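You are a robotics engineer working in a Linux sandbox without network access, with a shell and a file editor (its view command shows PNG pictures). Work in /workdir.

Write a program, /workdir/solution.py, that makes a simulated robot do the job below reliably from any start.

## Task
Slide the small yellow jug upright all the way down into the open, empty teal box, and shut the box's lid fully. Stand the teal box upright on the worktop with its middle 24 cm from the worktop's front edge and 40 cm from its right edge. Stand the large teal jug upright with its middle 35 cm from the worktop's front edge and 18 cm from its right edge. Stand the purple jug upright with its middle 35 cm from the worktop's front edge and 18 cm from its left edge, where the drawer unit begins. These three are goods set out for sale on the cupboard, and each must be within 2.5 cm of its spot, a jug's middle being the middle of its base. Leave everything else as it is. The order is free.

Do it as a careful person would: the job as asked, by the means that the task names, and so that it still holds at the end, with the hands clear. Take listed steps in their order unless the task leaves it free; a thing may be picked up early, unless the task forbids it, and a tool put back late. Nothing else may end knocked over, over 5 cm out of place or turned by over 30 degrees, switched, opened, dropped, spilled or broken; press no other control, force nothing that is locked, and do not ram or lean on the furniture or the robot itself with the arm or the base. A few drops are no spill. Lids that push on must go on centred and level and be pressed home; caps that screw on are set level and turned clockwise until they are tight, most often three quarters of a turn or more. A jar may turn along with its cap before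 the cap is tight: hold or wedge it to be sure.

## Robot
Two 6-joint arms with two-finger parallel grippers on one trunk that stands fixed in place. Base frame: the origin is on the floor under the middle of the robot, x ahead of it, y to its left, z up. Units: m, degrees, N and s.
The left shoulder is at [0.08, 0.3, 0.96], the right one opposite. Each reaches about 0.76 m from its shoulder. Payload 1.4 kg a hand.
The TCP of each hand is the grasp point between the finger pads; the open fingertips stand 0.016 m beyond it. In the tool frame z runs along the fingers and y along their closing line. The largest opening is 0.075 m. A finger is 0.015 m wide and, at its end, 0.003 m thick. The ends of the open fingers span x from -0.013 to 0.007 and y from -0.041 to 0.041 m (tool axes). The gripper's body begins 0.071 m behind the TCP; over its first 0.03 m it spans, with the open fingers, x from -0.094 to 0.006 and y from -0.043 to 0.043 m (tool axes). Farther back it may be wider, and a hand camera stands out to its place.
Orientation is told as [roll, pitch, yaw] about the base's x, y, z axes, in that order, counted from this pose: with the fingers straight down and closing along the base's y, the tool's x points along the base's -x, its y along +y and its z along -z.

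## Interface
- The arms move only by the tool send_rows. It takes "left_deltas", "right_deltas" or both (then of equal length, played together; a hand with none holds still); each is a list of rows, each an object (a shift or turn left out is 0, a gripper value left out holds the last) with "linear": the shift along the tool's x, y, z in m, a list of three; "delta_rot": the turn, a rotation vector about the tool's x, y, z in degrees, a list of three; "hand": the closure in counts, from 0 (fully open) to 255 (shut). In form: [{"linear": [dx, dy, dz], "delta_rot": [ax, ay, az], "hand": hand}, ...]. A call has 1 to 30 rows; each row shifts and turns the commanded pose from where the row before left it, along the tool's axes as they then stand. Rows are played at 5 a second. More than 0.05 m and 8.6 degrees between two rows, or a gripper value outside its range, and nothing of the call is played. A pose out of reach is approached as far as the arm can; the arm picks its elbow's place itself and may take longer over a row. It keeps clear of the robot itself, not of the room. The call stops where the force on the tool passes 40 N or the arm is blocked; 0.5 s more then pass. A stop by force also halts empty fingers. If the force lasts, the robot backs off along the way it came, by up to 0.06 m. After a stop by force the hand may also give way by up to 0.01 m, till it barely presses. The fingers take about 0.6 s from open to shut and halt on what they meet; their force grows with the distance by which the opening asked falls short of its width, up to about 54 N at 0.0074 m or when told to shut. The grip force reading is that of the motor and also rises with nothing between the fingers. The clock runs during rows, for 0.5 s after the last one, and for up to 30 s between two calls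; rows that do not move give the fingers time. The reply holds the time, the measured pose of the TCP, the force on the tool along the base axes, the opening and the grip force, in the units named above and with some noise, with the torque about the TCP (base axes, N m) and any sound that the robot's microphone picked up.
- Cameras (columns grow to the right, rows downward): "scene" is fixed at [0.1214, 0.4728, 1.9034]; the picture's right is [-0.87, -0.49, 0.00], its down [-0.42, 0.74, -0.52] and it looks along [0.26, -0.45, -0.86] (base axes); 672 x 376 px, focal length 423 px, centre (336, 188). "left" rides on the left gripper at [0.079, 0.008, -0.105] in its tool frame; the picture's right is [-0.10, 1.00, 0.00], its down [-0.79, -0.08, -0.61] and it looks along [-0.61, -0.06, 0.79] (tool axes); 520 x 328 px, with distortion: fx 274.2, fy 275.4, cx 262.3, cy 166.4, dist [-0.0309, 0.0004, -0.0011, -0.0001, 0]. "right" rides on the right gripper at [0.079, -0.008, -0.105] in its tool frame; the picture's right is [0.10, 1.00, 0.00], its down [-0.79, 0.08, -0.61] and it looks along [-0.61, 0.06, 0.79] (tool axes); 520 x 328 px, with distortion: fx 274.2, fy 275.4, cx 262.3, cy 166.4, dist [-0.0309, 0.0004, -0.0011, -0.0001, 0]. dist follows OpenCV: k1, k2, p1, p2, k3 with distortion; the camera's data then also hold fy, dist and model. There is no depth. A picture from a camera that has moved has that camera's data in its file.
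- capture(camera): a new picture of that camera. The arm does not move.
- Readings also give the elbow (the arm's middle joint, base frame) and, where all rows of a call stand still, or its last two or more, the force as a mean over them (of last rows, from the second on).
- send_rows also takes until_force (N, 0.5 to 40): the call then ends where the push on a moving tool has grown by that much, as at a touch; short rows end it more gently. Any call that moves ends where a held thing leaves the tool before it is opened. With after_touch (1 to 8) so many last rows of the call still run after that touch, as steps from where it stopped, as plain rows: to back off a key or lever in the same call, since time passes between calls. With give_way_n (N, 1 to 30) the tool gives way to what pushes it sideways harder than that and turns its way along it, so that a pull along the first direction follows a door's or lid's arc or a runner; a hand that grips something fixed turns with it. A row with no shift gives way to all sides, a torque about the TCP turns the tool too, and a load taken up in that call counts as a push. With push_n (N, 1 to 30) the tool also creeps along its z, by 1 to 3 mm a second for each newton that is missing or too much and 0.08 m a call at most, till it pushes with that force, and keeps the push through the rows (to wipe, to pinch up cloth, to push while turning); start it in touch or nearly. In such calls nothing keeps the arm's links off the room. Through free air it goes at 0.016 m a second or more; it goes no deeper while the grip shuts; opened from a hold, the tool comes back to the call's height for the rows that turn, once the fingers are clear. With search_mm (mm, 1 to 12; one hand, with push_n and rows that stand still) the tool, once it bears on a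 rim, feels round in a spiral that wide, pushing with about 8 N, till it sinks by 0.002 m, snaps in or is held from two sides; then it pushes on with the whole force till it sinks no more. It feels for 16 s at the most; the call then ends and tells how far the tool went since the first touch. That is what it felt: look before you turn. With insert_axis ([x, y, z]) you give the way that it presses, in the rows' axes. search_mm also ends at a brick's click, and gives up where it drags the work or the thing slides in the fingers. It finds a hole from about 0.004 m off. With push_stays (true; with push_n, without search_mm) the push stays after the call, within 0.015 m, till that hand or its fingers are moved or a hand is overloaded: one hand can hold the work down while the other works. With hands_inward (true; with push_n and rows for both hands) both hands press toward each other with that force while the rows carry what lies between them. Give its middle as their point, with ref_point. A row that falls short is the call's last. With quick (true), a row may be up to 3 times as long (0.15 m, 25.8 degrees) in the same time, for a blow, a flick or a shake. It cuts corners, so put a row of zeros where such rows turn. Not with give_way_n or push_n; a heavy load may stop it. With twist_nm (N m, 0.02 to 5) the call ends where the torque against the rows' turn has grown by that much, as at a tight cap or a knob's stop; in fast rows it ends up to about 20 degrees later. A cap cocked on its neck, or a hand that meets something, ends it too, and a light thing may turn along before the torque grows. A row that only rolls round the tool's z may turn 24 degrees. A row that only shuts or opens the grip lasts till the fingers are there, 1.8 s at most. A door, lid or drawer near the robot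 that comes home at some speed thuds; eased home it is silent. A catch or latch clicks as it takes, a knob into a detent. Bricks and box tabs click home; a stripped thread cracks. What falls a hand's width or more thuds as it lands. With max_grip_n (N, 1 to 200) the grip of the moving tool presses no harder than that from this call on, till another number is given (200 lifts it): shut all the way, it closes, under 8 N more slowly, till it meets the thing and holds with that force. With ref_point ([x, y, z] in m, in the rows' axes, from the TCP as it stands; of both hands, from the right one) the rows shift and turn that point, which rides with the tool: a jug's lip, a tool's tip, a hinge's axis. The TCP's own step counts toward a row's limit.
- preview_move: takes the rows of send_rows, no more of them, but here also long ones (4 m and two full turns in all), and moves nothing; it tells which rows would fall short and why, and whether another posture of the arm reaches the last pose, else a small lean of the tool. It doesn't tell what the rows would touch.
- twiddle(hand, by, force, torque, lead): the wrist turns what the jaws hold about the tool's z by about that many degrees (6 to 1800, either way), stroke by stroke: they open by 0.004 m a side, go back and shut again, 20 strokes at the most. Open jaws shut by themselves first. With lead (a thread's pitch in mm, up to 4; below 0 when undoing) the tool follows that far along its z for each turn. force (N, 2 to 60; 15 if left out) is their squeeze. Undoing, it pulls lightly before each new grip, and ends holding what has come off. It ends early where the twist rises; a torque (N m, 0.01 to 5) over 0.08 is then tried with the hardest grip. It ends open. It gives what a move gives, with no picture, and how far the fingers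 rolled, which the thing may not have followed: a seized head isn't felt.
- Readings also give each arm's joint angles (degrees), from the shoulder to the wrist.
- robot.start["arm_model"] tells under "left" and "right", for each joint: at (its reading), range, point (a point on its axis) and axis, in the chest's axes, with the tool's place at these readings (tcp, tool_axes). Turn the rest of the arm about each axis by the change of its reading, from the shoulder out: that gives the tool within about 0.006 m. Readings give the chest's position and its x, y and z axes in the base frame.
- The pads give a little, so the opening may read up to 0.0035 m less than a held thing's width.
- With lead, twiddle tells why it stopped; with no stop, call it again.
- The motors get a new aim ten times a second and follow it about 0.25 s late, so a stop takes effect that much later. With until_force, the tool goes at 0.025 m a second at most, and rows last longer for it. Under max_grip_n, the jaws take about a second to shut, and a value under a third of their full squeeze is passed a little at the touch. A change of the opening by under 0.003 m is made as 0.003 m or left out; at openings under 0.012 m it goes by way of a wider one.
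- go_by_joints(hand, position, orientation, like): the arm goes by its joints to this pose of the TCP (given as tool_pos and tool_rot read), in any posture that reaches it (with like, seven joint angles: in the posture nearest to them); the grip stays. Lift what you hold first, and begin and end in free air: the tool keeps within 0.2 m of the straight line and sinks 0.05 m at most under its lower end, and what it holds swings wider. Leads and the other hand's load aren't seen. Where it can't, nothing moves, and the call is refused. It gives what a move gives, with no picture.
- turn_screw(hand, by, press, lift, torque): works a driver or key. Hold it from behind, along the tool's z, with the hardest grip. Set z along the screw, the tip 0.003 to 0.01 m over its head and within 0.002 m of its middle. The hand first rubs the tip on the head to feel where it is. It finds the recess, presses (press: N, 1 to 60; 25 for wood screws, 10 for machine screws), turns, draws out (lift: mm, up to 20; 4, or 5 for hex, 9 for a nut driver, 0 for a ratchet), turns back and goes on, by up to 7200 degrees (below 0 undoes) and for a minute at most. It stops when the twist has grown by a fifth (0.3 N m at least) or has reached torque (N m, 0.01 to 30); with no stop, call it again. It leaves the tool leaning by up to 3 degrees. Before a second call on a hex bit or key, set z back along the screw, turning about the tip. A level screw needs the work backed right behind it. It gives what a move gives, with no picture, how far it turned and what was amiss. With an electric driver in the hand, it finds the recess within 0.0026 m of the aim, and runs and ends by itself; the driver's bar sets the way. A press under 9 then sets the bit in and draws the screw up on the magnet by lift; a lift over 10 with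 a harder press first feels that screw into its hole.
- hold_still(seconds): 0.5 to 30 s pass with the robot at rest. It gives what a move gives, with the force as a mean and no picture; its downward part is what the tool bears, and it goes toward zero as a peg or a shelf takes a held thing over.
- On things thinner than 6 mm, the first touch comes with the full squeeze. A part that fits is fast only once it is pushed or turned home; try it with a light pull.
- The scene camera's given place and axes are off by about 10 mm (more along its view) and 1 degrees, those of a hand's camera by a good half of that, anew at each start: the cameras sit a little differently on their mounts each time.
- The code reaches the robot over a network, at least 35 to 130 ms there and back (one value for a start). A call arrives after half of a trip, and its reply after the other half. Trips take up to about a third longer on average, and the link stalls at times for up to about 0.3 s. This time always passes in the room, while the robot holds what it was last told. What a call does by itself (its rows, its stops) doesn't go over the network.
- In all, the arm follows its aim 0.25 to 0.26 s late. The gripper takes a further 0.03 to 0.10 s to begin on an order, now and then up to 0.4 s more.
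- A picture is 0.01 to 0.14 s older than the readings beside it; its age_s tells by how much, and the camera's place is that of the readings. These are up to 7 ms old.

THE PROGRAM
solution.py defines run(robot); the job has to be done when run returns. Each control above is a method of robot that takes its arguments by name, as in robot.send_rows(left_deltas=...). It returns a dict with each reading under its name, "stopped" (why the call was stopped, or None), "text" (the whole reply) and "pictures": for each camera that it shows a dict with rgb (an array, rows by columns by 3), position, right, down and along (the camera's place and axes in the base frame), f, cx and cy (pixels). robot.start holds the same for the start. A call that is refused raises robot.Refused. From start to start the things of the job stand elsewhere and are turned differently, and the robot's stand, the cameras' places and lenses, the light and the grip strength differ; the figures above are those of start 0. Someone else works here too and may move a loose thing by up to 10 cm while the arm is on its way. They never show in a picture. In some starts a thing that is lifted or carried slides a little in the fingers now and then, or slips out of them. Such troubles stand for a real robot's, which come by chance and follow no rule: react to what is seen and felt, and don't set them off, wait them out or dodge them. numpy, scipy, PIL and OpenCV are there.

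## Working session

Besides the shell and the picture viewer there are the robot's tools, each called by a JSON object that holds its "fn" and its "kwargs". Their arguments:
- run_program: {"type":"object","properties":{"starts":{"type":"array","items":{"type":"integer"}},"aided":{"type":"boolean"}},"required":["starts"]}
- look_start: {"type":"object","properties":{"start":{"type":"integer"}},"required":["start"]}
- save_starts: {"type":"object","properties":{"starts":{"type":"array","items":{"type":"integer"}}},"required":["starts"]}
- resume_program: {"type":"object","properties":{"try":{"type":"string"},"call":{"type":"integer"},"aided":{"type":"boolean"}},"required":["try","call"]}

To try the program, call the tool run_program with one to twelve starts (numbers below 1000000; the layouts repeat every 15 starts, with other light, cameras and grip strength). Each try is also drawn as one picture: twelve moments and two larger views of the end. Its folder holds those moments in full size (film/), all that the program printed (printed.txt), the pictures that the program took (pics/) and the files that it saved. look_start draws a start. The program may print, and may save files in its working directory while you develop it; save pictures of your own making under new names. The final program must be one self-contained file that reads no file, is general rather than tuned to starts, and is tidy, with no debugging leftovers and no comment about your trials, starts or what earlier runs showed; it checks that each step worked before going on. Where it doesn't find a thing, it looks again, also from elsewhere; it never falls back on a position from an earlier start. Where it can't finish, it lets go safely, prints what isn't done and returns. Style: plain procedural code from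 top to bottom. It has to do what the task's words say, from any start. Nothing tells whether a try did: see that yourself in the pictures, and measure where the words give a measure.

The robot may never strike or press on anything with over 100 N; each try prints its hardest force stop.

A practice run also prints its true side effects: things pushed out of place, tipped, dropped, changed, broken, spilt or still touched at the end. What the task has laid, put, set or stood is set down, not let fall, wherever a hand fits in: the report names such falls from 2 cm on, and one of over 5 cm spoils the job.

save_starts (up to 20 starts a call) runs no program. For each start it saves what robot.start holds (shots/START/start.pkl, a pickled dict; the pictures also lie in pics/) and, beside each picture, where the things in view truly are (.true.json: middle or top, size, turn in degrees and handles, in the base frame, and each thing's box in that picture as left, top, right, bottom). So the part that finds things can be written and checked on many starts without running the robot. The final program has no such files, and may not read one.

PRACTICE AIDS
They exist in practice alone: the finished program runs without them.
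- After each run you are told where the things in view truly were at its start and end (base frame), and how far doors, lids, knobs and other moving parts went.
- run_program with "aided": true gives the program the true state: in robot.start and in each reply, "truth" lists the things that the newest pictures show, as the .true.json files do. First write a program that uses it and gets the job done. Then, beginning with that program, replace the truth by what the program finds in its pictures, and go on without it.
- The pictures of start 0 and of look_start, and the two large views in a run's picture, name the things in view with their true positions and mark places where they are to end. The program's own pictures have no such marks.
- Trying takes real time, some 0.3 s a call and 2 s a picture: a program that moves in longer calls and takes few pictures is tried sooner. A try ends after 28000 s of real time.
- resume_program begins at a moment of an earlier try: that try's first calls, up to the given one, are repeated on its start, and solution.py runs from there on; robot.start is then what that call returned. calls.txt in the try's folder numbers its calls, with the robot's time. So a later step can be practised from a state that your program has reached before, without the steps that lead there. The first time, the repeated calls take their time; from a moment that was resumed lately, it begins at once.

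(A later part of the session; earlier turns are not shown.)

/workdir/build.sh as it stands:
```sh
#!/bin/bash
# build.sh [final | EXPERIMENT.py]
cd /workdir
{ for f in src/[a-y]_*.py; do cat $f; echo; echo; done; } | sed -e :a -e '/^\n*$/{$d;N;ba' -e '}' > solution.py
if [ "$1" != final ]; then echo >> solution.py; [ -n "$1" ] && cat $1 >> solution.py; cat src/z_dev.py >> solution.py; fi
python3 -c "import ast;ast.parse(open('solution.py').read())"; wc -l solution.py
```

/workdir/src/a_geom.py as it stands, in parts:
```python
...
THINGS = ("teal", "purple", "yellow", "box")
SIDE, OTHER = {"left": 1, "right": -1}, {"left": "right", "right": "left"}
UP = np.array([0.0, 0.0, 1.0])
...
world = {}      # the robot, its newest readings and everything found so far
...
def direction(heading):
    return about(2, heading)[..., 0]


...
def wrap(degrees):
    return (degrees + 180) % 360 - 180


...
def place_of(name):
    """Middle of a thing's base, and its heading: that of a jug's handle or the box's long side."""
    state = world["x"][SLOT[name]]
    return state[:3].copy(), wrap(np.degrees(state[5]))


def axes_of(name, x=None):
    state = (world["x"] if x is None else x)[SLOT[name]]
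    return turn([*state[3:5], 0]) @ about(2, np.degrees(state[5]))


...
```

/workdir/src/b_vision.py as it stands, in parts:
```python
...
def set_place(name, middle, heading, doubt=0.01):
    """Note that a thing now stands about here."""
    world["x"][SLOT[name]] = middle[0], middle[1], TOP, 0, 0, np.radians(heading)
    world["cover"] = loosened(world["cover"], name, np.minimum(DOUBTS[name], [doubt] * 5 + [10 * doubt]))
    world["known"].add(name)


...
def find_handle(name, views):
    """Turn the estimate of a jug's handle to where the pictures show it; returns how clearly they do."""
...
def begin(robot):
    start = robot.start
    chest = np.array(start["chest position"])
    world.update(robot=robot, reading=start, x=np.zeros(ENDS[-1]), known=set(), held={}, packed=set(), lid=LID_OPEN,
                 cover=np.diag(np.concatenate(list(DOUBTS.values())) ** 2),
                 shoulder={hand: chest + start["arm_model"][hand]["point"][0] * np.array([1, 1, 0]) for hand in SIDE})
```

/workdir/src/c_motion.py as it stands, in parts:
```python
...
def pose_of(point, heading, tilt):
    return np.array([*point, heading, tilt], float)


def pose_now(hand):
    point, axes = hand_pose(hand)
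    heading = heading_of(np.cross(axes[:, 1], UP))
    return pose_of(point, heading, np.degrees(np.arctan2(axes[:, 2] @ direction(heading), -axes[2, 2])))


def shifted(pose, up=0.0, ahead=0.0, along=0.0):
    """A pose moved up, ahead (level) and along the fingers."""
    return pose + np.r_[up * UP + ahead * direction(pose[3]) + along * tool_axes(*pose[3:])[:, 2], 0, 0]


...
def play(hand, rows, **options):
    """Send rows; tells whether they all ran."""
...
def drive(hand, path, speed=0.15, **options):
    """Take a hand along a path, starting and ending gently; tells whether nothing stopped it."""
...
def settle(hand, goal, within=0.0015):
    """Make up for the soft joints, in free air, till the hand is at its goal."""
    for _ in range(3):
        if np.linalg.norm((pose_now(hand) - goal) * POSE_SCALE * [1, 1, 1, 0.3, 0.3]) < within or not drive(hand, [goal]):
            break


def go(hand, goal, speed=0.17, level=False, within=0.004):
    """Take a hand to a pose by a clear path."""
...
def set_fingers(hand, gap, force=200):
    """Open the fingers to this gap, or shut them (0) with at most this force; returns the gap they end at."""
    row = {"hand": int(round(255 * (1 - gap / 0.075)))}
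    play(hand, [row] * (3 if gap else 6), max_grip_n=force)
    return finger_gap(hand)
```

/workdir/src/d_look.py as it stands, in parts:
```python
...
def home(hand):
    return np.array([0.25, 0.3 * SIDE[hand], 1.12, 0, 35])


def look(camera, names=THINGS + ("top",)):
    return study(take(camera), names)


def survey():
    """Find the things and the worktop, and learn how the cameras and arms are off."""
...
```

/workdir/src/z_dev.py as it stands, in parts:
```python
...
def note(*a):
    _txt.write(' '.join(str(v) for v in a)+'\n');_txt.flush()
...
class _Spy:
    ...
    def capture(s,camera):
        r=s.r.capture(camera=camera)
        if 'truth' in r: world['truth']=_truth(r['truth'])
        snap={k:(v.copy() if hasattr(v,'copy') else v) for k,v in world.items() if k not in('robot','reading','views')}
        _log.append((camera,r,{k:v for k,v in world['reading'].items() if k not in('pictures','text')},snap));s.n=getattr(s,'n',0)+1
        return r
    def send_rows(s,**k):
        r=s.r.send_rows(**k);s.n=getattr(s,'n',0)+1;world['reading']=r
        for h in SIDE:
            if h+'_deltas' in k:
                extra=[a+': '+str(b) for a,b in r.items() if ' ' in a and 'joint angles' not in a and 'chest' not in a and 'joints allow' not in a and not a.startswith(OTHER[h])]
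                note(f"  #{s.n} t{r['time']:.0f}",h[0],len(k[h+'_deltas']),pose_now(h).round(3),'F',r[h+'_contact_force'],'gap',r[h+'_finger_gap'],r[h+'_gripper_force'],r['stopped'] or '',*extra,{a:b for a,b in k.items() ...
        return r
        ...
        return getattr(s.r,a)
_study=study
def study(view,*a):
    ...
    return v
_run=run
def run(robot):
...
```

```bash
cd /workdir; cut -c1-260 runs/007_start2/log.txt; cat runs/007_start2/printed.txt
```

```text
  #1 t3 l 10 [  0.243   0.2     1.078 -29.455  26.6  ] F [-0.2, 2.3, -5.1] gap 0.075 0.1  
  #3 t4 l 5 [  0.255   0.171   1.149 -25.8    41.3  ] F [-0.4, 1.9, -4.5] gap 0.075 0.1  
  #5 t6 l 6 [ 0.253  0.298  1.125  0.144 36.402] F [0.9, -2.4, 3.0] gap 0.075 0.1  
  #7 t9 r 10 [ 0.239 -0.201  1.077 29.835 26.801] F [-0.9, -1.3, -3.5] gap 0.075 0.1  
  #9 t11 r 5 [ 0.26  -0.17   1.151 25.501 41.601] F [2.5, -1.1, 2.9] gap 0.075 0.1  
  #11 t12 r 6 [ 0.253 -0.3    1.124 -0.441 36.3  ] F [1.3, 2.6, 1.9] gap 0.075 0.1  
LOOK 6 scene {'te': (80, 0.85), 'pu': (68, 0.72), 'ye': (76, 0.81), 'bo': (79, 0.92)} te(0.509,-0.411,0.870,-180) pu(0.521,0.296,0.870,-180) ye(0.562,-0.183,0.870,-180) bo(0.601,0.087,0.870,2)
     true ye(0.544,-0.173,0.870,60,t0) pu(0.511,0.299,0.870,-180,t0) te(0.490,-0.399,0.870,-180,t0) bo(0.589,0.091,0.870,0,t0) yl(0.544,-0.173,1.015,60,t0) pl(0.511,0.299,1.040,180,t0) tl(0.490,-0.399,1.070,180,t0) lid=133.6
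LOOK 6 left {'pu': (72, 0.77), 'bo': (35, 0.83)} te(0.501,-0.404,0.870,-180) pu(0.513,0.301,0.870,-180) ye(0.554,-0.176,0.870,-180) bo(0.593,0.093,0.870,1)
     true ye(0.544,-0.173,0.870,60,t0) pu(0.511,0.299,0.870,-180,t0) te(0.490,-0.399,0.870,-180,t0) bo(0.589,0.091,0.870,0,t0) yl(0.544,-0.173,1.015,60,t0) pl(0.511,0.299,1.040,180,t0) tl(0.490,-0.399,1.070,180,t0) lid=133.6
LOOK 6 right {'te': (65, 0.96), 'ye': (76, 0.89), 'bo': (68, 0.83)} te(0.497,-0.398,0.870,-180) pu(0.512,0.303,0.870,-180) ye(0.549,-0.171,0.870,-180) bo(0.591,0.095,0.870,1)
     true ye(0.544,-0.173,0.870,60,t0) pu(0.511,0.299,0.870,-180,t0) te(0.490,-0.399,0.870,-180,t0) bo(0.589,0.091,0.870,0,t0) yl(0.544,-0.173,1.015,60,t0) pl(0.511,0.299,1.040,180,t0) tl(0.490,-0.399,1.070,180,t0) lid=133.6
LOOK 6 left {'te': (30, 0.56), 'pu': (56, 0.76), 'ye': (48, 0.92), 'bo': (63, 0.91)} te(0.494,-0.399,0.870,-180) pu(0.509,0.303,0.870,-180) ye(0.546,-0.171,0.870,-180) bo(0.588,0.096,0.870,2)
     true ye(0.544,-0.173,0.870,60,t0) pu(0.511,0.299,0.870,-180,t0) te(0.490,-0.399,0.870,-180,t0) bo(0.589,0.091,0.870,0,t0) yl(0.544,-0.173,1.015,60,t0) pl(0.511,0.299,1.040,180,t0) tl(0.490,-0.399,1.070,180,t0) lid=133.6
LOOK 6 right {'pu': (70, 0.83), 'ye': (66, 0.82), 'bo': (73, 0.74)} te(0.497,-0.398,0.870,-180) pu(0.510,0.304,0.870,-180) ye(0.549,-0.170,0.870,-180) bo(0.591,0.096,0.870,2)
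     true ye(0.544,-0.173,0.870,60,t0) pu(0.511,0.299,0.870,-180,t0) te(0.490,-0.399,0.870,-180,t0) bo(0.589,0.091,0.870,0,t0) yl(0.544,-0.173,1.015,60,t0) pl(0.511,0.299,1.040,180,t0) tl(0.490,-0.399,1.070,180,t0) lid=133.6
LOOK 6 left {'pu': (70, 0.79), 'ye': (42, 0.82), 'bo': (30, 0.81)} te(0.496,-0.398,0.870,-180) pu(0.509,0.303,0.870,-180) ye(0.548,-0.170,0.870,-180) bo(0.590,0.096,0.870,2)
     true ye(0.544,-0.173,0.870,60,t0) pu(0.511,0.299,0.870,-180,t0) te(0.490,-0.399,0.870,-180,t0) bo(0.589,0.091,0.870,0,t0) yl(0.544,-0.173,1.015,60,t0) pl(0.511,0.299,1.040,180,t0) tl(0.490,-0.399,1.070,180,t0) lid=133.6
LOOK 6 right {'ye': (31, 1.0), 'bo': (58, 0.95)} te(0.496,-0.398,0.870,-180) pu(0.509,0.304,0.870,-180) ye(0.548,-0.170,0.870,-180) bo(0.590,0.096,0.870,1)
     true ye(0.544,-0.173,0.870,60,t0) pu(0.511,0.299,0.870,-180,t0) te(0.490,-0.399,0.870,-180,t0) bo(0.589,0.091,0.870,0,t0) yl(0.544,-0.173,1.015,60,t0) pl(0.511,0.299,1.040,180,t0) tl(0.490,-0.399,1.070,180,t0) lid=133.6
LOOK 6 scene {'to': (91, 1.0)} te(0.493,-0.399,0.870,-180) pu(0.510,0.302,0.870,-180) ye(0.547,-0.172,0.870,-180) bo(0.589,0.094,0.870,1) to(0.366,-0.446,0.870,0)
     true ye(0.544,-0.173,0.870,60,t0) pu(0.511,0.299,0.870,-180,t0) te(0.490,-0.399,0.870,-180,t0) bo(0.589,0.091,0.870,0,t0) yl(0.544,-0.173,1.015,60,t0) pl(0.511,0.299,1.040,180,t0) tl(0.490,-0.399,1.070,180,t0) lid=133.6
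LOOK 6 left {'to': (27, 0.93)} te(0.493,-0.399,0.870,-180) pu(0.510,0.302,0.870,-180) ye(0.546,-0.172,0.870,-180) bo(0.589,0.094,0.870,1) to(0.365,-0.446,0.870,0)
     true ye(0.544,-0.173,0.870,60,t0) pu(0.511,0.299,0.870,-180,t0) te(0.490,-0.399,0.870,-180,t0) bo(0.589,0.091,0.870,0,t0) yl(0.544,-0.173,1.015,60,t0) pl(0.511,0.299,1.040,180,t0) tl(0.490,-0.399,1.070,180,t0) lid=133.6
LOOK 6 right {} te(0.493,-0.399,0.870,-180) pu(0.510,0.302,0.870,-180) ye(0.546,-0.172,0.870,-180) bo(0.589,0.094,0.870,1) to(0.365,-0.446,0.870,0)
     true ye(0.544,-0.173,0.870,60,t0) pu(0.511,0.299,0.870,-180,t0) te(0.490,-0.399,0.870,-180,t0) bo(0.589,0.091,0.870,0,t0) yl(0.544,-0.173,1.015,60,t0) pl(0.511,0.299,1.040,180,t0) tl(0.490,-0.399,1.070,180,t0) lid=133.6
LOOK 6 left {'to': (29, 0.97)} te(0.492,-0.399,0.870,-180) pu(0.510,0.301,0.870,-180) ye(0.546,-0.172,0.870,-180) bo(0.589,0.093,0.870,1) to(0.365,-0.446,0.870,0)
     true ye(0.544,-0.173,0.870,60,t0) pu(0.511,0.299,0.870,-180,t0) te(0.490,-0.399,0.870,-180,t0) bo(0.589,0.091,0.870,0,t0) yl(0.544,-0.173,1.015,60,t0) pl(0.511,0.299,1.040,180,t0) tl(0.490,-0.399,1.070,180,t0) lid=133.6
LOOK 6 right {'to': (36, 1.0)} te(0.492,-0.399,0.870,-180) pu(0.510,0.301,0.870,-180) ye(0.546,-0.172,0.870,-180) bo(0.589,0.093,0.870,1) to(0.365,-0.446,0.870,0)
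     true ye(0.544,-0.173,0.870,60,t0) pu(0.511,0.299,0.870,-180,t0) te(0.490,-0.399,0.870,-180,t0) bo(0.589,0.091,0.870,0,t0) yl(0.544,-0.173,1.015,60,t0) pl(0.511,0.299,1.040,180,t0) tl(0.490,-0.399,1.070,180,t0) lid=133.6
LOOK 6 left {'to': (38, 0.95)} te(0.491,-0.399,0.870,-180) pu(0.510,0.301,0.870,-180) ye(0.545,-0.173,0.870,-180) bo(0.589,0.093,0.870,1) to(0.364,-0.447,0.870,0)
     true ye(0.544,-0.173,0.870,60,t0) pu(0.511,0.299,0.870,-180,t0) te(0.490,-0.399,0.870,-180,t0) bo(0.589,0.091,0.870,0,t0) yl(0.544,-0.173,1.015,60,t0) pl(0.511,0.299,1.040,180,t0) tl(0.490,-0.399,1.070,180,t0) lid=133.6
LOOK 6 right {'to': (43, 1.0)} te(0.491,-0.400,0.870,-180) pu(0.510,0.301,0.870,-180) ye(0.545,-0.173,0.870,-180) bo(0.589,0.093,0.870,1) to(0.364,-0.448,0.870,0)
     true ye(0.544,-0.173,0.870,60,t0) pu(0.511,0.299,0.870,-180,t0) te(0.490,-0.399,0.870,-180,t0) bo(0.589,0.091,0.870,0,t0) yl(0.544,-0.173,1.015,60,t0) pl(0.511,0.299,1.040,180,t0) tl(0.490,-0.399,1.070,180,t0) lid=133.6
  #14 t19 r 7 [ 0.329 -0.398  1.053  0.155 59.194] F [0.8, 0.4, 1.7] gap 0.075 0.0  
  #15 t20 r 1 [ 0.334 -0.399  1.054  0.188 59.786] F [-2.4, 0.5, -0.7] gap 0.075 0.2  
LOOK 7 right {'te': (59, 0.81), 'ye': (73, 0.89)} te(0.491,-0.399,0.870,-180) pu(0.510,0.302,0.870,-180) ye(0.546,-0.172,0.870,60) bo(0.589,0.094,0.870,1) to(0.364,-0.447,0.870,0)
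     true ye(0.544,-0.173,0.870,60,t0) pu(0.511,0.299,0.870,-180,t0) te(0.490,-0.399,0.870,-180,t0) bo(0.589,0.091,0.870,0,t0) yl(0.544,-0.173,1.015,60,t0) pl(0.511,0.299,1.040,180,t0) tl(0.490,-0.399,1.070,180,t0) lid=133.6
  #17 t22 r 4 [ 0.377 -0.398  1.041  0.228 59.5  ] F [-2.6, 0.5, -1.0] gap 0.075 0.0  
  #18 t22 r 1 [ 0.381 -0.398  1.047 -0.221 60.239] F [-3.1, 0.3, -3.4] gap 0.075 0.1  
  #19 t24 r 6 [ 0.413 -0.4    1.026  0.088 59.848] F [-2.3, -1.1, -1.1] gap 0.075 0.1  
LOOK 8 right {'te': (53, 0.75), 'ye': (46, 0.84)} te(0.491,-0.399,0.870,-180) pu(0.510,0.302,0.870,-180) ye(0.546,-0.172,0.870,60) bo(0.589,0.094,0.870,1) to(0.364,-0.447,0.870,0)
     true ye(0.544,-0.173,0.870,60,t0) pu(0.511,0.299,0.870,-180,t0) te(0.490,-0.399,0.870,-180,t0) bo(0.589,0.091,0.870,0,t0) yl(0.544,-0.173,1.015,60,t0) pl(0.511,0.299,1.040,180,t0) tl(0.490,-0.399,1.070,180,t0) lid=133.6
  #21 t27 r 6 [ 0.414 -0.4    1.027  0.105 60.14 ] F [-1.9, 0.3, -0.2] gap 0.012 51.0  right_mean force: [-1.94, 0.03, 0.06] {'max_grip_n': 200}
LOOK 9 scene {'te': (80, 0.85), 'pu': (68, 0.72), 'ye': (76, 0.81), 'bo': (79, 0.92), 'to': (91, 1.0)} te(0.491,-0.399,0.870,-180) pu(0.510,0.302,0.870,-180) ye(0.545,-0.172,0.870,60) bo(0.588,0.094,0.870,1) to(0.365,-0.447,0.870,0)
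     true ye(0.544,-0.173,0.870,60,t0) pu(0.511,0.299,0.870,-180,t0) te(0.490,-0.400,0.870,-179,t0) bo(0.589,0.091,0.870,0,t0) yl(0.544,-0.173,1.015,60,t0) pl(0.511,0.299,1.040,180,t0) tl(0.490,-0.400,1.071,-179,t0) lid=133.6
  #24 t30 r 4 [ 0.413 -0.399  1.029 -0.258 59.149] F [-2.8, 0.1, -4.2] gap 0.012 51.6  
  #25 t31 r 3 [ 0.413 -0.399  1.029 -0.172 59.152] F [-2.1, 0.1, -3.6] gap 0.012 50.9  right_mean force: [-2.38, 0.26, -3.8] 
LOOK 10 scene {'te': (78, 0.84), 'pu': (68, 0.72), 'ye': (78, 0.83), 'bo': (79, 0.92), 'to': (91, 1.01)} te(0.488,-0.398,0.872,180) pu(0.510,0.302,0.870,-180) ye(0.545,-0.173,0.870,60) bo(0.588,0.094,0.870,1) to(0.364,-0.447,0.870,0)
     true ye(0.544,-0.173,0.870,60,t0) pu(0.511,0.299,0.870,-180,t0) te(0.488,-0.399,0.870,-180,t1) bo(0.589,0.091,0.870,0,t0) yl(0.544,-0.173,1.015,60,t0) pl(0.511,0.299,1.040,180,t0) tl(0.489,-0.399,1.071,-180,t1) lid=133.6
LOOK 11 right {'te': (28, 0.88), 'ye': (44, 0.81)} te(0.488,-0.399,0.871,180) pu(0.510,0.303,0.870,-180) ye(0.545,-0.172,0.870,60) bo(0.588,0.094,0.870,1) to(0.364,-0.447,0.870,0)
     true ye(0.544,-0.173,0.870,60,t0) pu(0.511,0.299,0.870,-180,t0) te(0.488,-0.399,0.870,-180,t1) bo(0.589,0.091,0.870,0,t0) yl(0.544,-0.173,1.015,60,t0) pl(0.511,0.299,1.040,180,t0) tl(0.489,-0.399,1.071,-180,t1) lid=133.6
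  #28 t33 r 5 [ 0.409 -0.397  1.034 -0.481 57.07 ] F [-1.4, -1.0, -5.5] gap 0.012 51.3  
  #29 t34 r 3 [ 0.409 -0.397  1.034 -0.481 57.07 ] F [0.1, -0.3, -5.8] gap 0.012 51.2  right_mean force: [-1.05, 0.0, -5.25] 
LOOK 12 scene {'te': (77, 0.85), 'pu': (68, 0.72), 'ye': (77, 0.82), 'bo': (80, 0.93), 'to': (91, 1.01)} te(0.478,-0.395,0.875,179) pu(0.510,0.303,0.870,-180) ye(0.545,-0.172,0.870,60) bo(0.588,0.094,0.870,1) to(0.364,-0.447,0.870,0)
     true ye(0.544,-0.173,0.870,60,t0) pu(0.511,0.299,0.870,-180,t0) te(0.483,-0.397,0.869,180,t3) bo(0.589,0.091,0.870,0,t0) yl(0.544,-0.173,1.015,60,t0) pl(0.511,0.299,1.040,180,t0) tl(0.487,-0.399,1.073,180,t3) lid=133.6
LOOK 13 right {'te': (28, 0.9), 'ye': (50, 0.83)} te(0.478,-0.395,0.874,179) pu(0.510,0.303,0.870,-180) ye(0.545,-0.172,0.870,60) bo(0.588,0.094,0.870,1) to(0.364,-0.446,0.870,0)
     true ye(0.544,-0.173,0.870,60,t0) pu(0.511,0.299,0.870,-180,t0) te(0.483,-0.397,0.869,180,t3) bo(0.589,0.091,0.870,0,t0) yl(0.544,-0.173,1.015,60,t0) pl(0.511,0.299,1.040,180,t0) tl(0.487,-0.399,1.073,180,t3) lid=133.6
  #32 t37 r 7 [ 0.404 -0.397  1.04  -0.553 55.503] F [0.3, 1.8, -6.7] gap 0.012 50.7  
  #33 t38 r 3 [ 0.404 -0.397  1.04  -0.553 55.503] F [-0.1, 0.6, -7.4] gap 0.012 50.9  right_mean force: [-0.12, 1.07, -7.75] 
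LOOK 14 scene {'te': (74, 0.8), 'pu': (68, 0.72), 'ye': (77, 0.82), 'bo': (79, 0.92), 'to': (91, 1.01)} te(0.466,-0.391,0.878,179) pu(0.511,0.303,0.870,-180) ye(0.546,-0.172,0.870,60) bo(0.589,0.094,0.870,1) to(0.365,-0.447,0.870,0)
     true ye(0.544,-0.173,0.870,60,t0) pu(0.511,0.299,0.870,-180,t0) te(0.475,-0.394,0.868,180,t6) bo(0.589,0.091,0.870,0,t0) yl(0.544,-0.173,1.015,60,t0) pl(0.511,0.299,1.040,180,t0) tl(0.484,-0.397,1.075,180,t6) lid=133.6
LOOK 15 right {'te': (29, 0.91), 'ye': (53, 0.82)} te(0.466,-0.392,0.876,179) pu(0.510,0.303,0.870,-180) ye(0.546,-0.172,0.870,60) bo(0.589,0.094,0.870,1) to(0.365,-0.446,0.870,0)
     true ye(0.544,-0.173,0.870,60,t0) pu(0.511,0.299,0.870,-180,t0) te(0.475,-0.394,0.868,180,t6) bo(0.589,0.091,0.870,0,t0) yl(0.544,-0.173,1.015,60,t0) pl(0.511,0.299,1.040,180,t0) tl(0.484,-0.397,1.075,180,t6) lid=133.6
  #36 t41 r 5 [ 0.439 -0.399  1.067 -0.251 60.236] F [-2.2, 0.2, -5.1] gap 0.0122 50.7  
LOOK 16 scene {'pu': (68, 0.72), 'ye': (77, 0.82), 'bo': (80, 0.93), 'to': (88, 0.98)} te(0.517,-0.398,0.910,180) pu(0.510,0.304,0.870,-180) ye(0.546,-0.172,0.870,60) bo(0.589,0.095,0.870,1) to(0.365,-0.446,0.870,0)
     true ye(0.544,-0.173,0.870,60,t0) pu(0.511,0.299,0.870,-180,t0) te(0.483,-0.400,0.868,179,t25) bo(0.589,0.091,0.870,0,t0) yl(0.544,-0.173,1.015,60,t0) pl(0.511,0.299,1.040,180,t0) tl(0.523,-0.401,1.074,179,t25) lid=133.6
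  #38 t43 r 11 [ 0.446 -0.4    1.068 -0.171 61.916] F [0.8, -0.3, -0.8] gap 0.012 50.8 stopped in row 4 (right hand): the force on the tool changed by as much as was asked; the commanded pose now lies on the row's line, as far along as the tool got stopped in 
  #39 t44 r 3 [ 0.446 -0.4    1.068 -0.171 61.916] F [-1.0, 0.3, -1.2] gap 0.012 51.5  right_mean force: [-0.41, 0.0, -1.06] 
LOOK 17 scene {'pu': (67, 0.71), 'ye': (76, 0.81), 'bo': (79, 0.92), 'to': (87, 0.97)} te(0.529,-0.400,0.914,180) pu(0.510,0.304,0.870,-180) ye(0.546,-0.172,0.870,60) bo(0.589,0.095,0.870,1) to(0.365,-0.446,0.870,0)
     true ye(0.544,-0.173,0.870,60,t0) pu(0.511,0.299,0.870,-180,t0) te(0.484,-0.400,0.868,179,t29) bo(0.589,0.091,0.870,0,t0) yl(0.544,-0.173,1.015,60,t0) pl(0.511,0.299,1.040,180,t0) tl(0.530,-0.401,1.071,179,t29) lid=133.6
  #41 t46 r 3 [ 0.446 -0.4    1.068 -0.172 61.92 ] F [-0.9, 0.4, 0.1] gap 0.0399 0.1  right_mean force: [0.29, -0.57, -0.05] {'max_grip_n': 200}
LOOK 18 scene {'pu': (69, 0.73), 'ye': (76, 0.81), 'bo': (80, 0.93), 'to': (87, 0.97)} te(0.528,-0.400,0.914,180) pu(0.510,0.304,0.870,-180) ye(0.546,-0.172,0.870,60) bo(0.589,0.095,0.870,1) to(0.365,-0.446,0.870,0)
     true ye(0.544,-0.173,0.870,60,t0) pu(0.511,0.299,0.870,-180,t0) te(0.464,-0.399,0.868,177,t20) bo(0.589,0.091,0.870,0,t0) yl(0.544,-0.173,1.015,60,t0) pl(0.511,0.299,1.040,180,t0) tl(0.496,-0.398,1.077,177,t20) lid=133.6
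  #43 t48 r 6 [ 0.385 -0.396  1.078 -1.005 57.261] F [-0.4, 0.7, -2.5] gap 0.0401 0.5  
  #44 t49 r 3 [ 0.391 -0.398  1.09  -0.481 60.293] F [0.0, 0.6, -1.2] gap 0.075 0.0  right_mean force: [0.22, 0.13, -1.43] {'max_grip_n': 200}
  #45 t52 r 8 [ 0.253 -0.302  1.123  0.395 36.381] F [0.1, -2.1, -2.2] gap 0.075 0.1  
  #46 t52 r 1 [ 0.249 -0.3    1.121  0.204 35.27 ] F [-0.7, -1.5, -2.5] gap 0.075 0.1  
LOOK 19 right {'ye': (70, 0.92), 'bo': (63, 0.89), 'to': (11, 0.69)} te(0.528,-0.400,0.914,180) pu(0.511,0.304,0.870,-180) ye(0.546,-0.172,0.870,60) bo(0.589,0.094,0.870,1) to(0.365,-0.446,0.870,0)
     true ye(0.544,-0.173,0.870,60,t0) pu(0.511,0.299,0.870,-180,t0) te(0.422,-0.396,0.870,171,t0) bo(0.589,0.091,0.870,0,t0) yl(0.544,-0.173,1.015,60,t0) pl(0.511,0.299,1.040,180,t0) tl(0.422,-0.396,1.070,171,t0) lid=133.6
  #48 t55 l 7 [ 0.358  0.305  1.036 -0.202 59.966] F [-1.9, 0.1, 0.3] gap 0.075 0.0  
LOOK 20 left {'pu': (63, 0.82), 'bo': (44, 0.9)} te(0.528,-0.400,0.914,180) pu(0.509,0.303,0.870,-180) ye(0.545,-0.171,0.870,60) bo(0.587,0.095,0.870,1) to(0.364,-0.446,0.870,0)
     true ye(0.544,-0.173,0.870,60,t0) pu(0.511,0.299,0.870,-180,t0) te(0.422,-0.396,0.870,171,t0) bo(0.589,0.091,0.870,0,t0) yl(0.544,-0.173,1.015,60,t0) pl(0.511,0.299,1.040,180,t0) tl(0.422,-0.396,1.070,171,t0) lid=133.6
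  #50 t56 l 4 [ 0.4    0.302  1.016  0.029 59.18 ] F [-3.9, 1.5, -3.3] gap 0.075 0.1  
  #51 t57 l 1 [ 0.405  0.303  1.025  0.05  60.283] F [-2.7, 0.6, -2.2] gap 0.075 0.2  
  #52 t59 l 6 [ 0.437  0.303  1.002  0.053 59.885] F [-3.4, 0.0, -2.0] gap 0.075 0.1  
  #53 t60 l 1 [ 0.438  0.304  1.003  0.105 60.102] F [-3.0, 0.5, -1.3] gap 0.075 0.1  
LOOK 21 left {'pu': (51, 0.68)} te(0.528,-0.400,0.914,180) pu(0.509,0.303,0.870,-180) ye(0.545,-0.171,0.870,60) bo(0.587,0.095,0.870,1) to(0.364,-0.446,0.870,0)
     true ye(0.544,-0.173,0.870,60,t0) pu(0.511,0.299,0.870,-180,t0) te(0.422,-0.396,0.870,171,t0) bo(0.589,0.091,0.870,0,t0) yl(0.544,-0.173,1.015,60,t0) pl(0.511,0.299,1.040,180,t0) tl(0.422,-0.396,1.070,171,t0) lid=133.6
  #55 t62 l 6 [ 0.439  0.303  1.002  0.057 59.875] F [-3.0, -0.3, 0.5] gap 0.0115 50.9  left_mean force: [-3.09, -0.44, -0.42] {'max_grip_n': 200}
LOOK 22 scene {'pu': (55, 0.7), 'ye': (76, 0.81), 'bo': (80, 0.93), 'to': (89, 0.95)} te(0.528,-0.400,0.914,180) pu(0.511,0.303,0.870,-180) ye(0.545,-0.172,0.870,60) bo(0.587,0.095,0.870,1) to(0.364,-0.446,0.870,0)
     true ye(0.544,-0.173,0.870,60,t0) pu(0.511,0.299,0.870,180,t0) te(0.422,-0.396,0.870,171,t0) bo(0.589,0.091,0.870,0,t0) yl(0.544,-0.173,1.015,60,t0) pl(0.511,0.299,1.041,180,t0) tl(0.422,-0.396,1.070,171,t0) lid=133.6
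  #58 t65 l 4 [ 0.439  0.302  1.005 -0.108 58.934] F [2.0, -0.2, -1.6] gap 0.0115 50.8  
  #59 t66 l 3 [ 0.439  0.302  1.005 -0.108 58.934] F [2.3, 0.2, -1.4] gap 0.0115 51.1  left_mean force: [1.96, -0.01, -1.78] 
LOOK 23 scene {'pu': (54, 0.69), 'ye': (76, 0.81), 'bo': (78, 0.91), 'to': (89, 0.96)} te(0.528,-0.400,0.914,180) pu(0.504,0.303,0.865,180) ye(0.545,-0.172,0.870,60) bo(0.587,0.094,0.870,1) to(0.364,-0.446,0.870,0)
     true ye(0.544,-0.173,0.870,60,t0) pu(0.508,0.299,0.870,180,t1) te(0.422,-0.396,0.870,171,t0) bo(0.589,0.091,0.870,0,t0) yl(0.544,-0.173,1.015,60,t0) pl(0.510,0.299,1.041,180,t1) tl(0.422,-0.396,1.070,171,t0) lid=133.6
LOOK 24 left {'pu': (34, 0.94)} te(0.528,-0.400,0.914,180) pu(0.502,0.304,0.871,180) ye(0.545,-0.172,0.870,60) bo(0.588,0.094,0.870,1) to(0.365,-0.446,0.870,0)
     true ye(0.544,-0.173,0.870,60,t0) pu(0.508,0.299,0.870,180,t1) te(0.422,-0.396,0.870,171,t0) bo(0.589,0.091,0.870,0,t0) yl(0.544,-0.173,1.015,60,t0) pl(0.510,0.299,1.041,180,t1) tl(0.422,-0.396,1.070,171,t0) lid=133.6
  #62 t69 l 6 [ 0.43   0.303  1.009  0.029 56.776] F [-0.2, 1.0, -6.5] gap 0.0115 51.3  
  #63 t70 l 3 [ 0.43   0.303  1.009  0.029 56.776] F [0.3, -0.3, -5.6] gap 0.0115 51.4  left_mean force: [1.36, -0.17, -5.81] 
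LOOK 25 scene {'pu': (42, 0.56), 'ye': (77, 0.82), 'bo': (80, 0.93), 'to': (88, 0.95)} te(0.528,-0.400,0.914,180) pu(0.491,0.303,0.872,180) ye(0.545,-0.172,0.870,60) bo(0.588,0.094,0.870,1) to(0.365,-0.447,0.870,0)
     true ye(0.544,-0.173,0.870,60,t0) pu(0.496,0.299,0.870,180,t3) te(0.422,-0.396,0.870,171,t0) bo(0.589,0.091,0.870,0,t0) yl(0.544,-0.173,1.015,60,t0) pl(0.501,0.299,1.043,180,t3) tl(0.422,-0.396,1.070,171,t0) lid=133.6
LOOK 26 left {'pu': (34, 0.94), 'bo': (27, 0.93)} te(0.528,-0.400,0.914,180) pu(0.491,0.303,0.873,180) ye(0.545,-0.172,0.870,60) bo(0.588,0.094,0.870,1) to(0.365,-0.447,0.870,0)
     true ye(0.544,-0.173,0.870,60,t0) pu(0.496,0.299,0.870,180,t3) te(0.422,-0.396,0.870,171,t0) bo(0.589,0.091,0.870,0,t0) yl(0.544,-0.173,1.015,60,t0) pl(0.501,0.299,1.043,180,t3) tl(0.422,-0.396,1.070,171,t0) lid=133.6
  #66 t73 l 8 [ 0.427  0.303  1.022  0.033 55.838] F [2.1, -0.2, -5.0] gap 0.0115 51.1  
  #67 t74 l 3 [ 0.427  0.303  1.022  0.032 55.937] F [1.0, -0.8, -5.1] gap 0.0115 51.2  left_mean force: [1.68, -0.09, -5.28] 
LOOK 27 scene {'pu': (47, 0.64), 'ye': (77, 0.82), 'bo': (80, 0.93), 'to': (89, 0.96)} te(0.528,-0.400,0.914,180) pu(0.484,0.303,0.885,180) ye(0.546,-0.173,0.870,60) bo(0.589,0.094,0.870,1) to(0.365,-0.447,0.870,0)
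     true ye(0.544,-0.173,0.870,60,t0) pu(0.491,0.300,0.880,180,t4) te(0.422,-0.396,0.870,171,t0) bo(0.589,0.091,0.870,0,t0) yl(0.544,-0.173,1.015,60,t0) pl(0.497,0.300,1.053,180,t4) tl(0.422,-0.396,1.070,171,t0) lid=133.6
LOOK 28 left {'pu': (33, 0.92), 'bo': (23, 0.82)} te(0.528,-0.400,0.914,180) pu(0.484,0.303,0.884,180) ye(0.546,-0.173,0.870,60) bo(0.589,0.094,0.870,1) to(0.365,-0.447,0.870,0)
     true ye(0.544,-0.173,0.870,60,t0) pu(0.491,0.300,0.880,180,t4) te(0.422,-0.396,0.870,171,t0) bo(0.589,0.091,0.870,0,t0) yl(0.544,-0.173,1.015,60,t0) pl(0.497,0.300,1.054,180,t4) tl(0.422,-0.396,1.070,171,t0) lid=133.6
  #70 t77 l 5 [ 0.462  0.304  1.041  0.049 59.498] F [-4.0, -1.6, -5.8] gap 0.0115 51.1  
LOOK 29 scene {'pu': (43, 0.57), 'ye': (78, 0.83), 'bo': (80, 0.93), 'to': (89, 0.96)} te(0.528,-0.400,0.914,180) pu(0.527,0.304,0.907,180) ye(0.546,-0.173,0.870,60) bo(0.589,0.094,0.870,1) to(0.366,-0.447,0.870,0)
     true ye(0.544,-0.173,0.870,60,t0) pu(0.528,0.300,0.906,180,t1) te(0.422,-0.396,0.870,171,t0) bo(0.589,0.091,0.870,0,t0) yl(0.544,-0.173,1.015,60,t0) pl(0.530,0.300,1.077,180,t1) tl(0.422,-0.396,1.070,171,t0) lid=133.6
  #72 t79 l 11 [ 0.472  0.303  1.036 -0.05  61.501] F [0.6, 0.1, 0.1] gap 0.0113 50.9 stopped in row 6 (left hand): the force on the tool changed by as much as was asked; the commanded pose now lies on the row's line, as far along as the tool got stopped in ro
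  #73 t80 l 3 [ 0.472  0.303  1.036 -0.05  61.501] F [-0.6, -0.5, -0.3] gap 0.0113 51.1  left_mean force: [-0.15, -0.07, -0.25] 
LOOK 30 scene {'ye': (77, 0.82), 'bo': (80, 0.93), 'to': (90, 0.96)} te(0.528,-0.400,0.914,180) pu(0.545,0.303,0.906,180) ye(0.546,-0.173,0.870,60) bo(0.589,0.094,0.870,1) to(0.366,-0.447,0.870,0)
     true ye(0.544,-0.173,0.870,60,t0) pu(0.497,0.301,0.868,179,t34) te(0.422,-0.396,0.870,171,t0) bo(0.589,0.091,0.870,0,t0) yl(0.544,-0.173,1.015,60,t0) pl(0.540,0.300,1.039,179,t34) tl(0.422,-0.396,1.070,171,t0) lid=133.6
  #75 t82 l 3 [ 0.472  0.303  1.036 -0.061 61.497] F [0.2, 0.3, -0.8] gap 0.0403 0.0  left_mean force: [-0.76, -0.34, -0.92] {'max_grip_n': 200}
LOOK 31 scene {'ye': (77, 0.82), 'bo': (80, 0.93), 'to': (90, 0.96)} te(0.528,-0.400,0.914,180) pu(0.545,0.303,0.906,180) ye(0.546,-0.173,0.870,60) bo(0.589,0.094,0.870,1) to(0.366,-0.447,0.870,0)
     true ye(0.544,-0.173,0.870,60,t0) pu(0.669,0.297,0.845,-71,t96) te(0.422,-0.396,0.870,171,t0) bo(0.589,0.091,0.870,0,t0) yl(0.544,-0.173,1.015,60,t0) pl(0.755,0.279,0.906,-71,t96) tl(0.422,-0.396,1.070,171,t0) lid=133.6
  #77 t84 l 6 [ 0.423  0.304  1.069 -0.042 62.003] F [2.9, -0.8, 1.4] gap 0.0403 0.1  
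  #78 t86 l 3 [ 0.422  0.304  1.068 -0.019 62.013] F [1.9, -1.1, 1.9] gap 0.075 0.0  left_mean force: [2.46, -0.44, 2.16] {'max_grip_n': 200}
  #79 t88 l 8 [ 0.25   0.299  1.118 -0.204 34.423] F [0.7, 0.8, -2.8] gap 0.075 0.1  
LOOK 32 left {'ye': (47, 0.76), 'bo': (41, 0.82), 'to': (24, 1.09)} te(0.528,-0.400,0.914,180) pu(0.545,0.303,0.906,180) ye(0.546,-0.173,0.870,60) bo(0.590,0.094,0.870,1) to(0.365,-0.447,0.870,0)
     true ye(0.544,-0.173,0.870,60,t0) pu(0.670,0.293,0.842,-78,t95) te(0.422,-0.396,0.870,171,t0) bo(0.589,0.091,0.870,0,t0) yl(0.544,-0.173,1.015,60,t0) tl(0.422,-0.396,1.070,171,t0) lid=133.6
real 145.94366002082825
```

View /workdir/runs/007_start2/film.png

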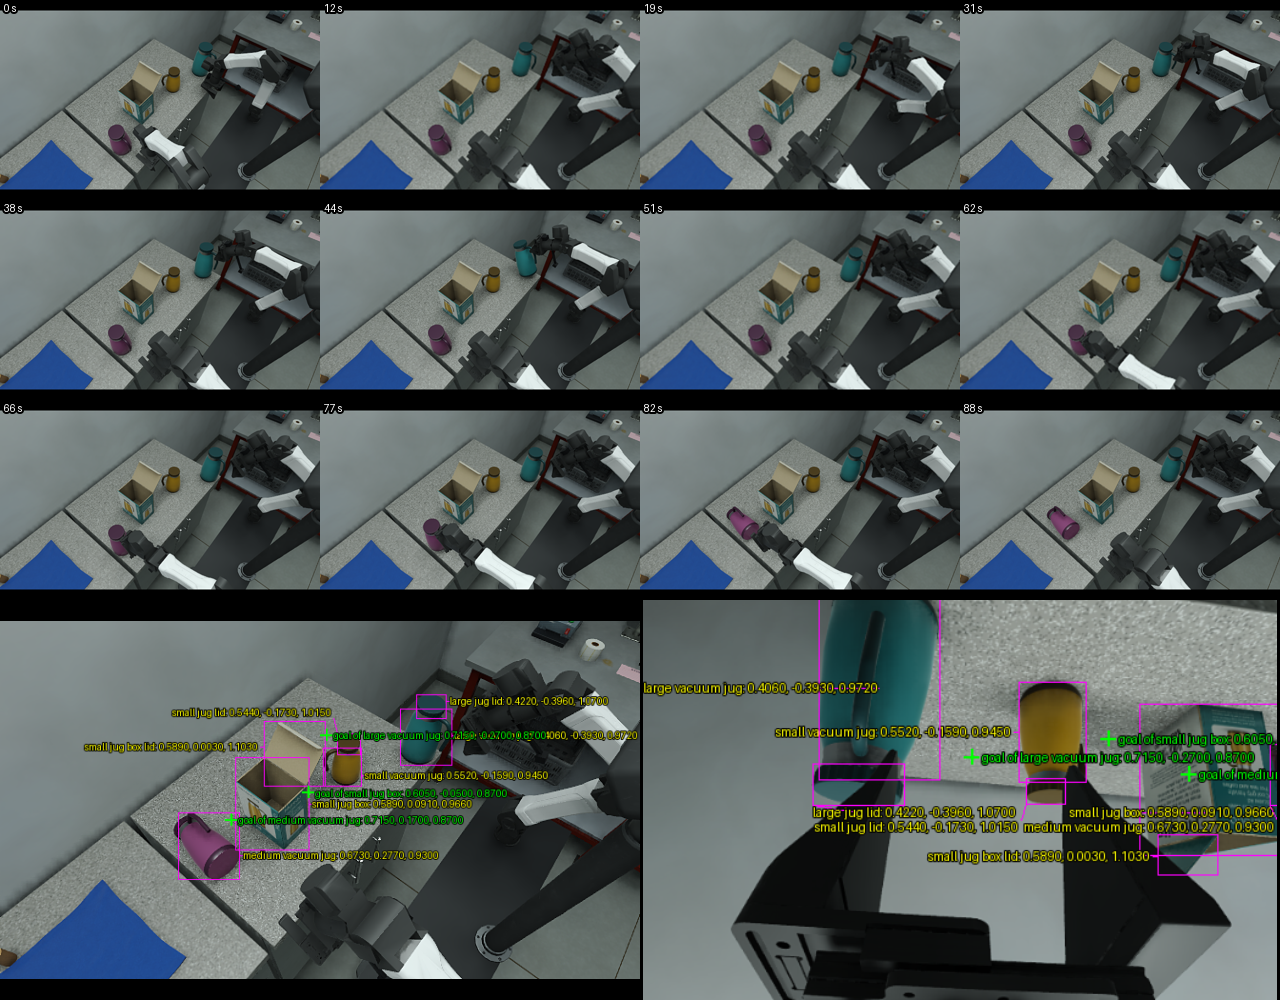

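```bash
cd /workdir; python3 - <<'E'
s=open('src/z_dev.py').read()
a=s.index('_study=study');b=s.index('_run=run')
s=s[:a]+'''_study=study;_shown={}
def study(view,*a):
    v=_study(view,*a);out=[]
    for n in THINGS:
        if n in world['known']:
            p,h=place_of(n)
            if n not in _shown or np.linalg.norm(p-_shown[n][0])>0.004 or abs(wrap(h-_shown[n][1]))>4:
                _shown[n]=(p,h);out.append(f"{n[:2]}({p[0]:.3f},{p[1]:.3f},{p[2]:.3f},{h:.0f},t{np.degrees(np.arccos(axes_of(n)[2,2])):.0f})")
    for n,t in world.get('truth',{}).items():
        k=f"lid={t}" if n=='lid' else f"{n[:2]}({t[0][0]:.3f},{t[0][1]:.3f},{t[0][2]:.3f},{wrap(t[1]):.0f},t{t[2]})"
        if _shown.get('T'+n)!=k and n not in('plid','tlid'): _shown['T'+n]=k;out.append('T:'+k)
    note('LOOK',len(_log)-1,v['camera'][0],' '.join(f"{k[:2]}{len(f['points'])}/{f['share']*100:.0f}" for k,f in v['fits'].items()),'|',*out)
    return v
'''+s[b:]
s=s.replace('''extra=[a+': '+str(b) for a,b in r.items() if ' ' in a and 'joint angles' not in a and 'chest' not in a and 'joints allow' not in a and not a.startswith(OTHER[h])]''',
'''extra=[(a+': '+str(b))[:70] for a,b in r.items() if ' ' in a and 'joint angles' not in a and 'chest' not in a and 'joints allow' not in a and not a.startswith(OTHER[h]) and 'mean force' not in a and 'stopped in' not in a]+[str(r[a]) for a in r if a.startswith('sound') or a.startswith('hear')];P=pose_now(h)''')
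a=s.index('                note(f"  #');b=s.index('\n',a)
s=s[:a]+'''                note(f"  #{s.n} t{r['time']:.0f} {h[0]}{len(k[h+'_deltas'])} ({P[0]:.3f},{P[1]:.3f},{P[2]:.3f},{P[3]:.1f},{P[4]:.1f}) F"+','.join(f'{v:.0f}' for v in r.get(h+'_mean force',r[h+'_contact_force'])),f"g{r[h+'_finger_gap']*1000:.1f}/{r[h+'_gripper_force']:.0f}",(r['stopped'] or '')[:75],*extra)'''+s[b:]
open('src/z_dev.py','w').write(s)
E
cat > exp/e2.py <<'E'
def jug_pose(name,out,z,tilt,off=0):
    middle,heading=place_of(name)
    return pose_of(middle+out*direction(heading+off)+z*UP,wrap(heading+off+180),tilt)
def tr(name):
    r=world['robot'].capture(camera='scene');t=world['truth'].get(name)
    note('   TRUE',name,t[0],'tilt',t[2]);return t
def trial(hand,name,out,z,tilt,forces):
    note('TRIAL',name,out,z,tilt)
    g=jug_pose(name,out,z,tilt)
    go(hand,shifted(jug_pose(name,0.13,0.17,55)));v=look(hand);find_handle(name,[v])
    g=jug_pose(name,out,z,tilt)
    drive(hand,[shifted(g,along=-0.03)],0.1);settle(hand,shifted(g,along=-0.03));drive(hand,[g],0.05);settle(hand,g);world['robot'].capture(camera=hand)
    set_fingers(hand,0);tr(name)
    up=shifted(g,up=0.015)
    drive(hand,[up],0.04);settle(hand,up);tr(name)
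    for f in forces:
        set_fingers(hand,0,f);drive(hand,[shifted(up,ahead=0.02)],0.1);drive(hand,[up],0.1);play(hand,[{}]*8)
        if tr(name)[2]>5: break
    drive(hand,[g],0.03);settle(hand,g);tr(name)
    set_fingers(hand,0.075);tr(name)
    drive(hand,[shifted(pose_now(hand),along=-0.05)],0.08)
    t=world['truth'][name];set_place(name,t[0],t[1])
def run(robot):
    begin(robot);survey()
    trial('right','teal',0.057,0.177,80,(200,40,30,22))
    trial('right','teal',0.064,0.12,55,(200,40,30,22))
    trial('right','teal',0.058,0.166,62,(200,40,30,22))
    go('right',home('right'))
    trial('left','purple',0.053,0.151,80,(200,40,30,22))
    trial('left','purple',0.060,0.10,55,(200,40,30,22))
E
./build.sh exp/e2.py
```

```text
1028 solution.py
```

{"fn": "run_program", "kwargs": {"starts": [2], "aided": true}}

```text
start 2: the program ran to its end; ended at 191 s after 181 calls; force stops 0; side effects: none; picture: runs/008_start2/film.png
truly, at the start (base frame, m): small vacuum jug middle [0.552, -0.159, 0.945], turned 60.0 degrees; small jug box middle [0.589, 0.091, 0.966], turned -180.0 degrees; small jug box lid middle [0.589, 0.003, 1.103], turned to 133.6 degrees (shut 0.0, open 170.0); large vacuum jug middle [0.474, -0.399, 0.972], turned -180.0 degrees; medium vacuum jug middle [0.495, 0.299, 0.957], turned -180.0 degrees; medium jug lid middle [0.511, 0.299, 1.04], turned 180.0 degrees; large jug lid middle [0.49, -0.399, 1.07], turned 180.0 degrees; small jug lid middle [0.544, -0.173, 1.015], turned 60.0 degrees; right store cupboard door middle [0.397, -0.249, 0.491], turned to 0.0 degrees (shut 0.0, open 108.0); left store cupboard door middle [0.397, 0.149, 0.491], turned to 0.0 degrees (shut 0.0, open 108.0)
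truly, at the end (base frame, m): small vacuum jug middle [0.552, -0.159, 0.945], turned 60.0 degrees; small jug box middle [0.589, 0.091, 0.966], turned -180.0 degrees; store cupboard worktop top [0.648, -0.05, 0.87], turned -90.0 degrees; small jug box lid middle [0.589, 0.003, 1.103], turned to 133.6 degrees (shut 0.0, open 170.0); large vacuum jug middle [0.466, -0.422, 0.972], turned -165.0 degrees; medium vacuum jug middle [0.491, 0.288, 0.957], turned -167.0 degrees; medium jug lid middle [0.507, 0.291, 1.04], turned -167.0 degrees; large jug lid middle [0.482, -0.418, 1.07], turned -165.0 degrees; small jug lid middle [0.544, -0.173, 1.015], turned 60.0 degrees
truly, parts that move: small jug box lid turns from 0 (shut) to 170 (open) degrees: 133.6 at the start, 133.6 to 133.6 on the way, 133.6 at the end; right store cupboard door turns from 0 (shut) to 108 (open) degrees: 0 at the start, 0 to 0 on the way, 0 at the end; left store cupboard door turns from 0 (shut) to 108 (open) degrees: 0 at the start, 0 to 0 on the way, 0 at the end
```

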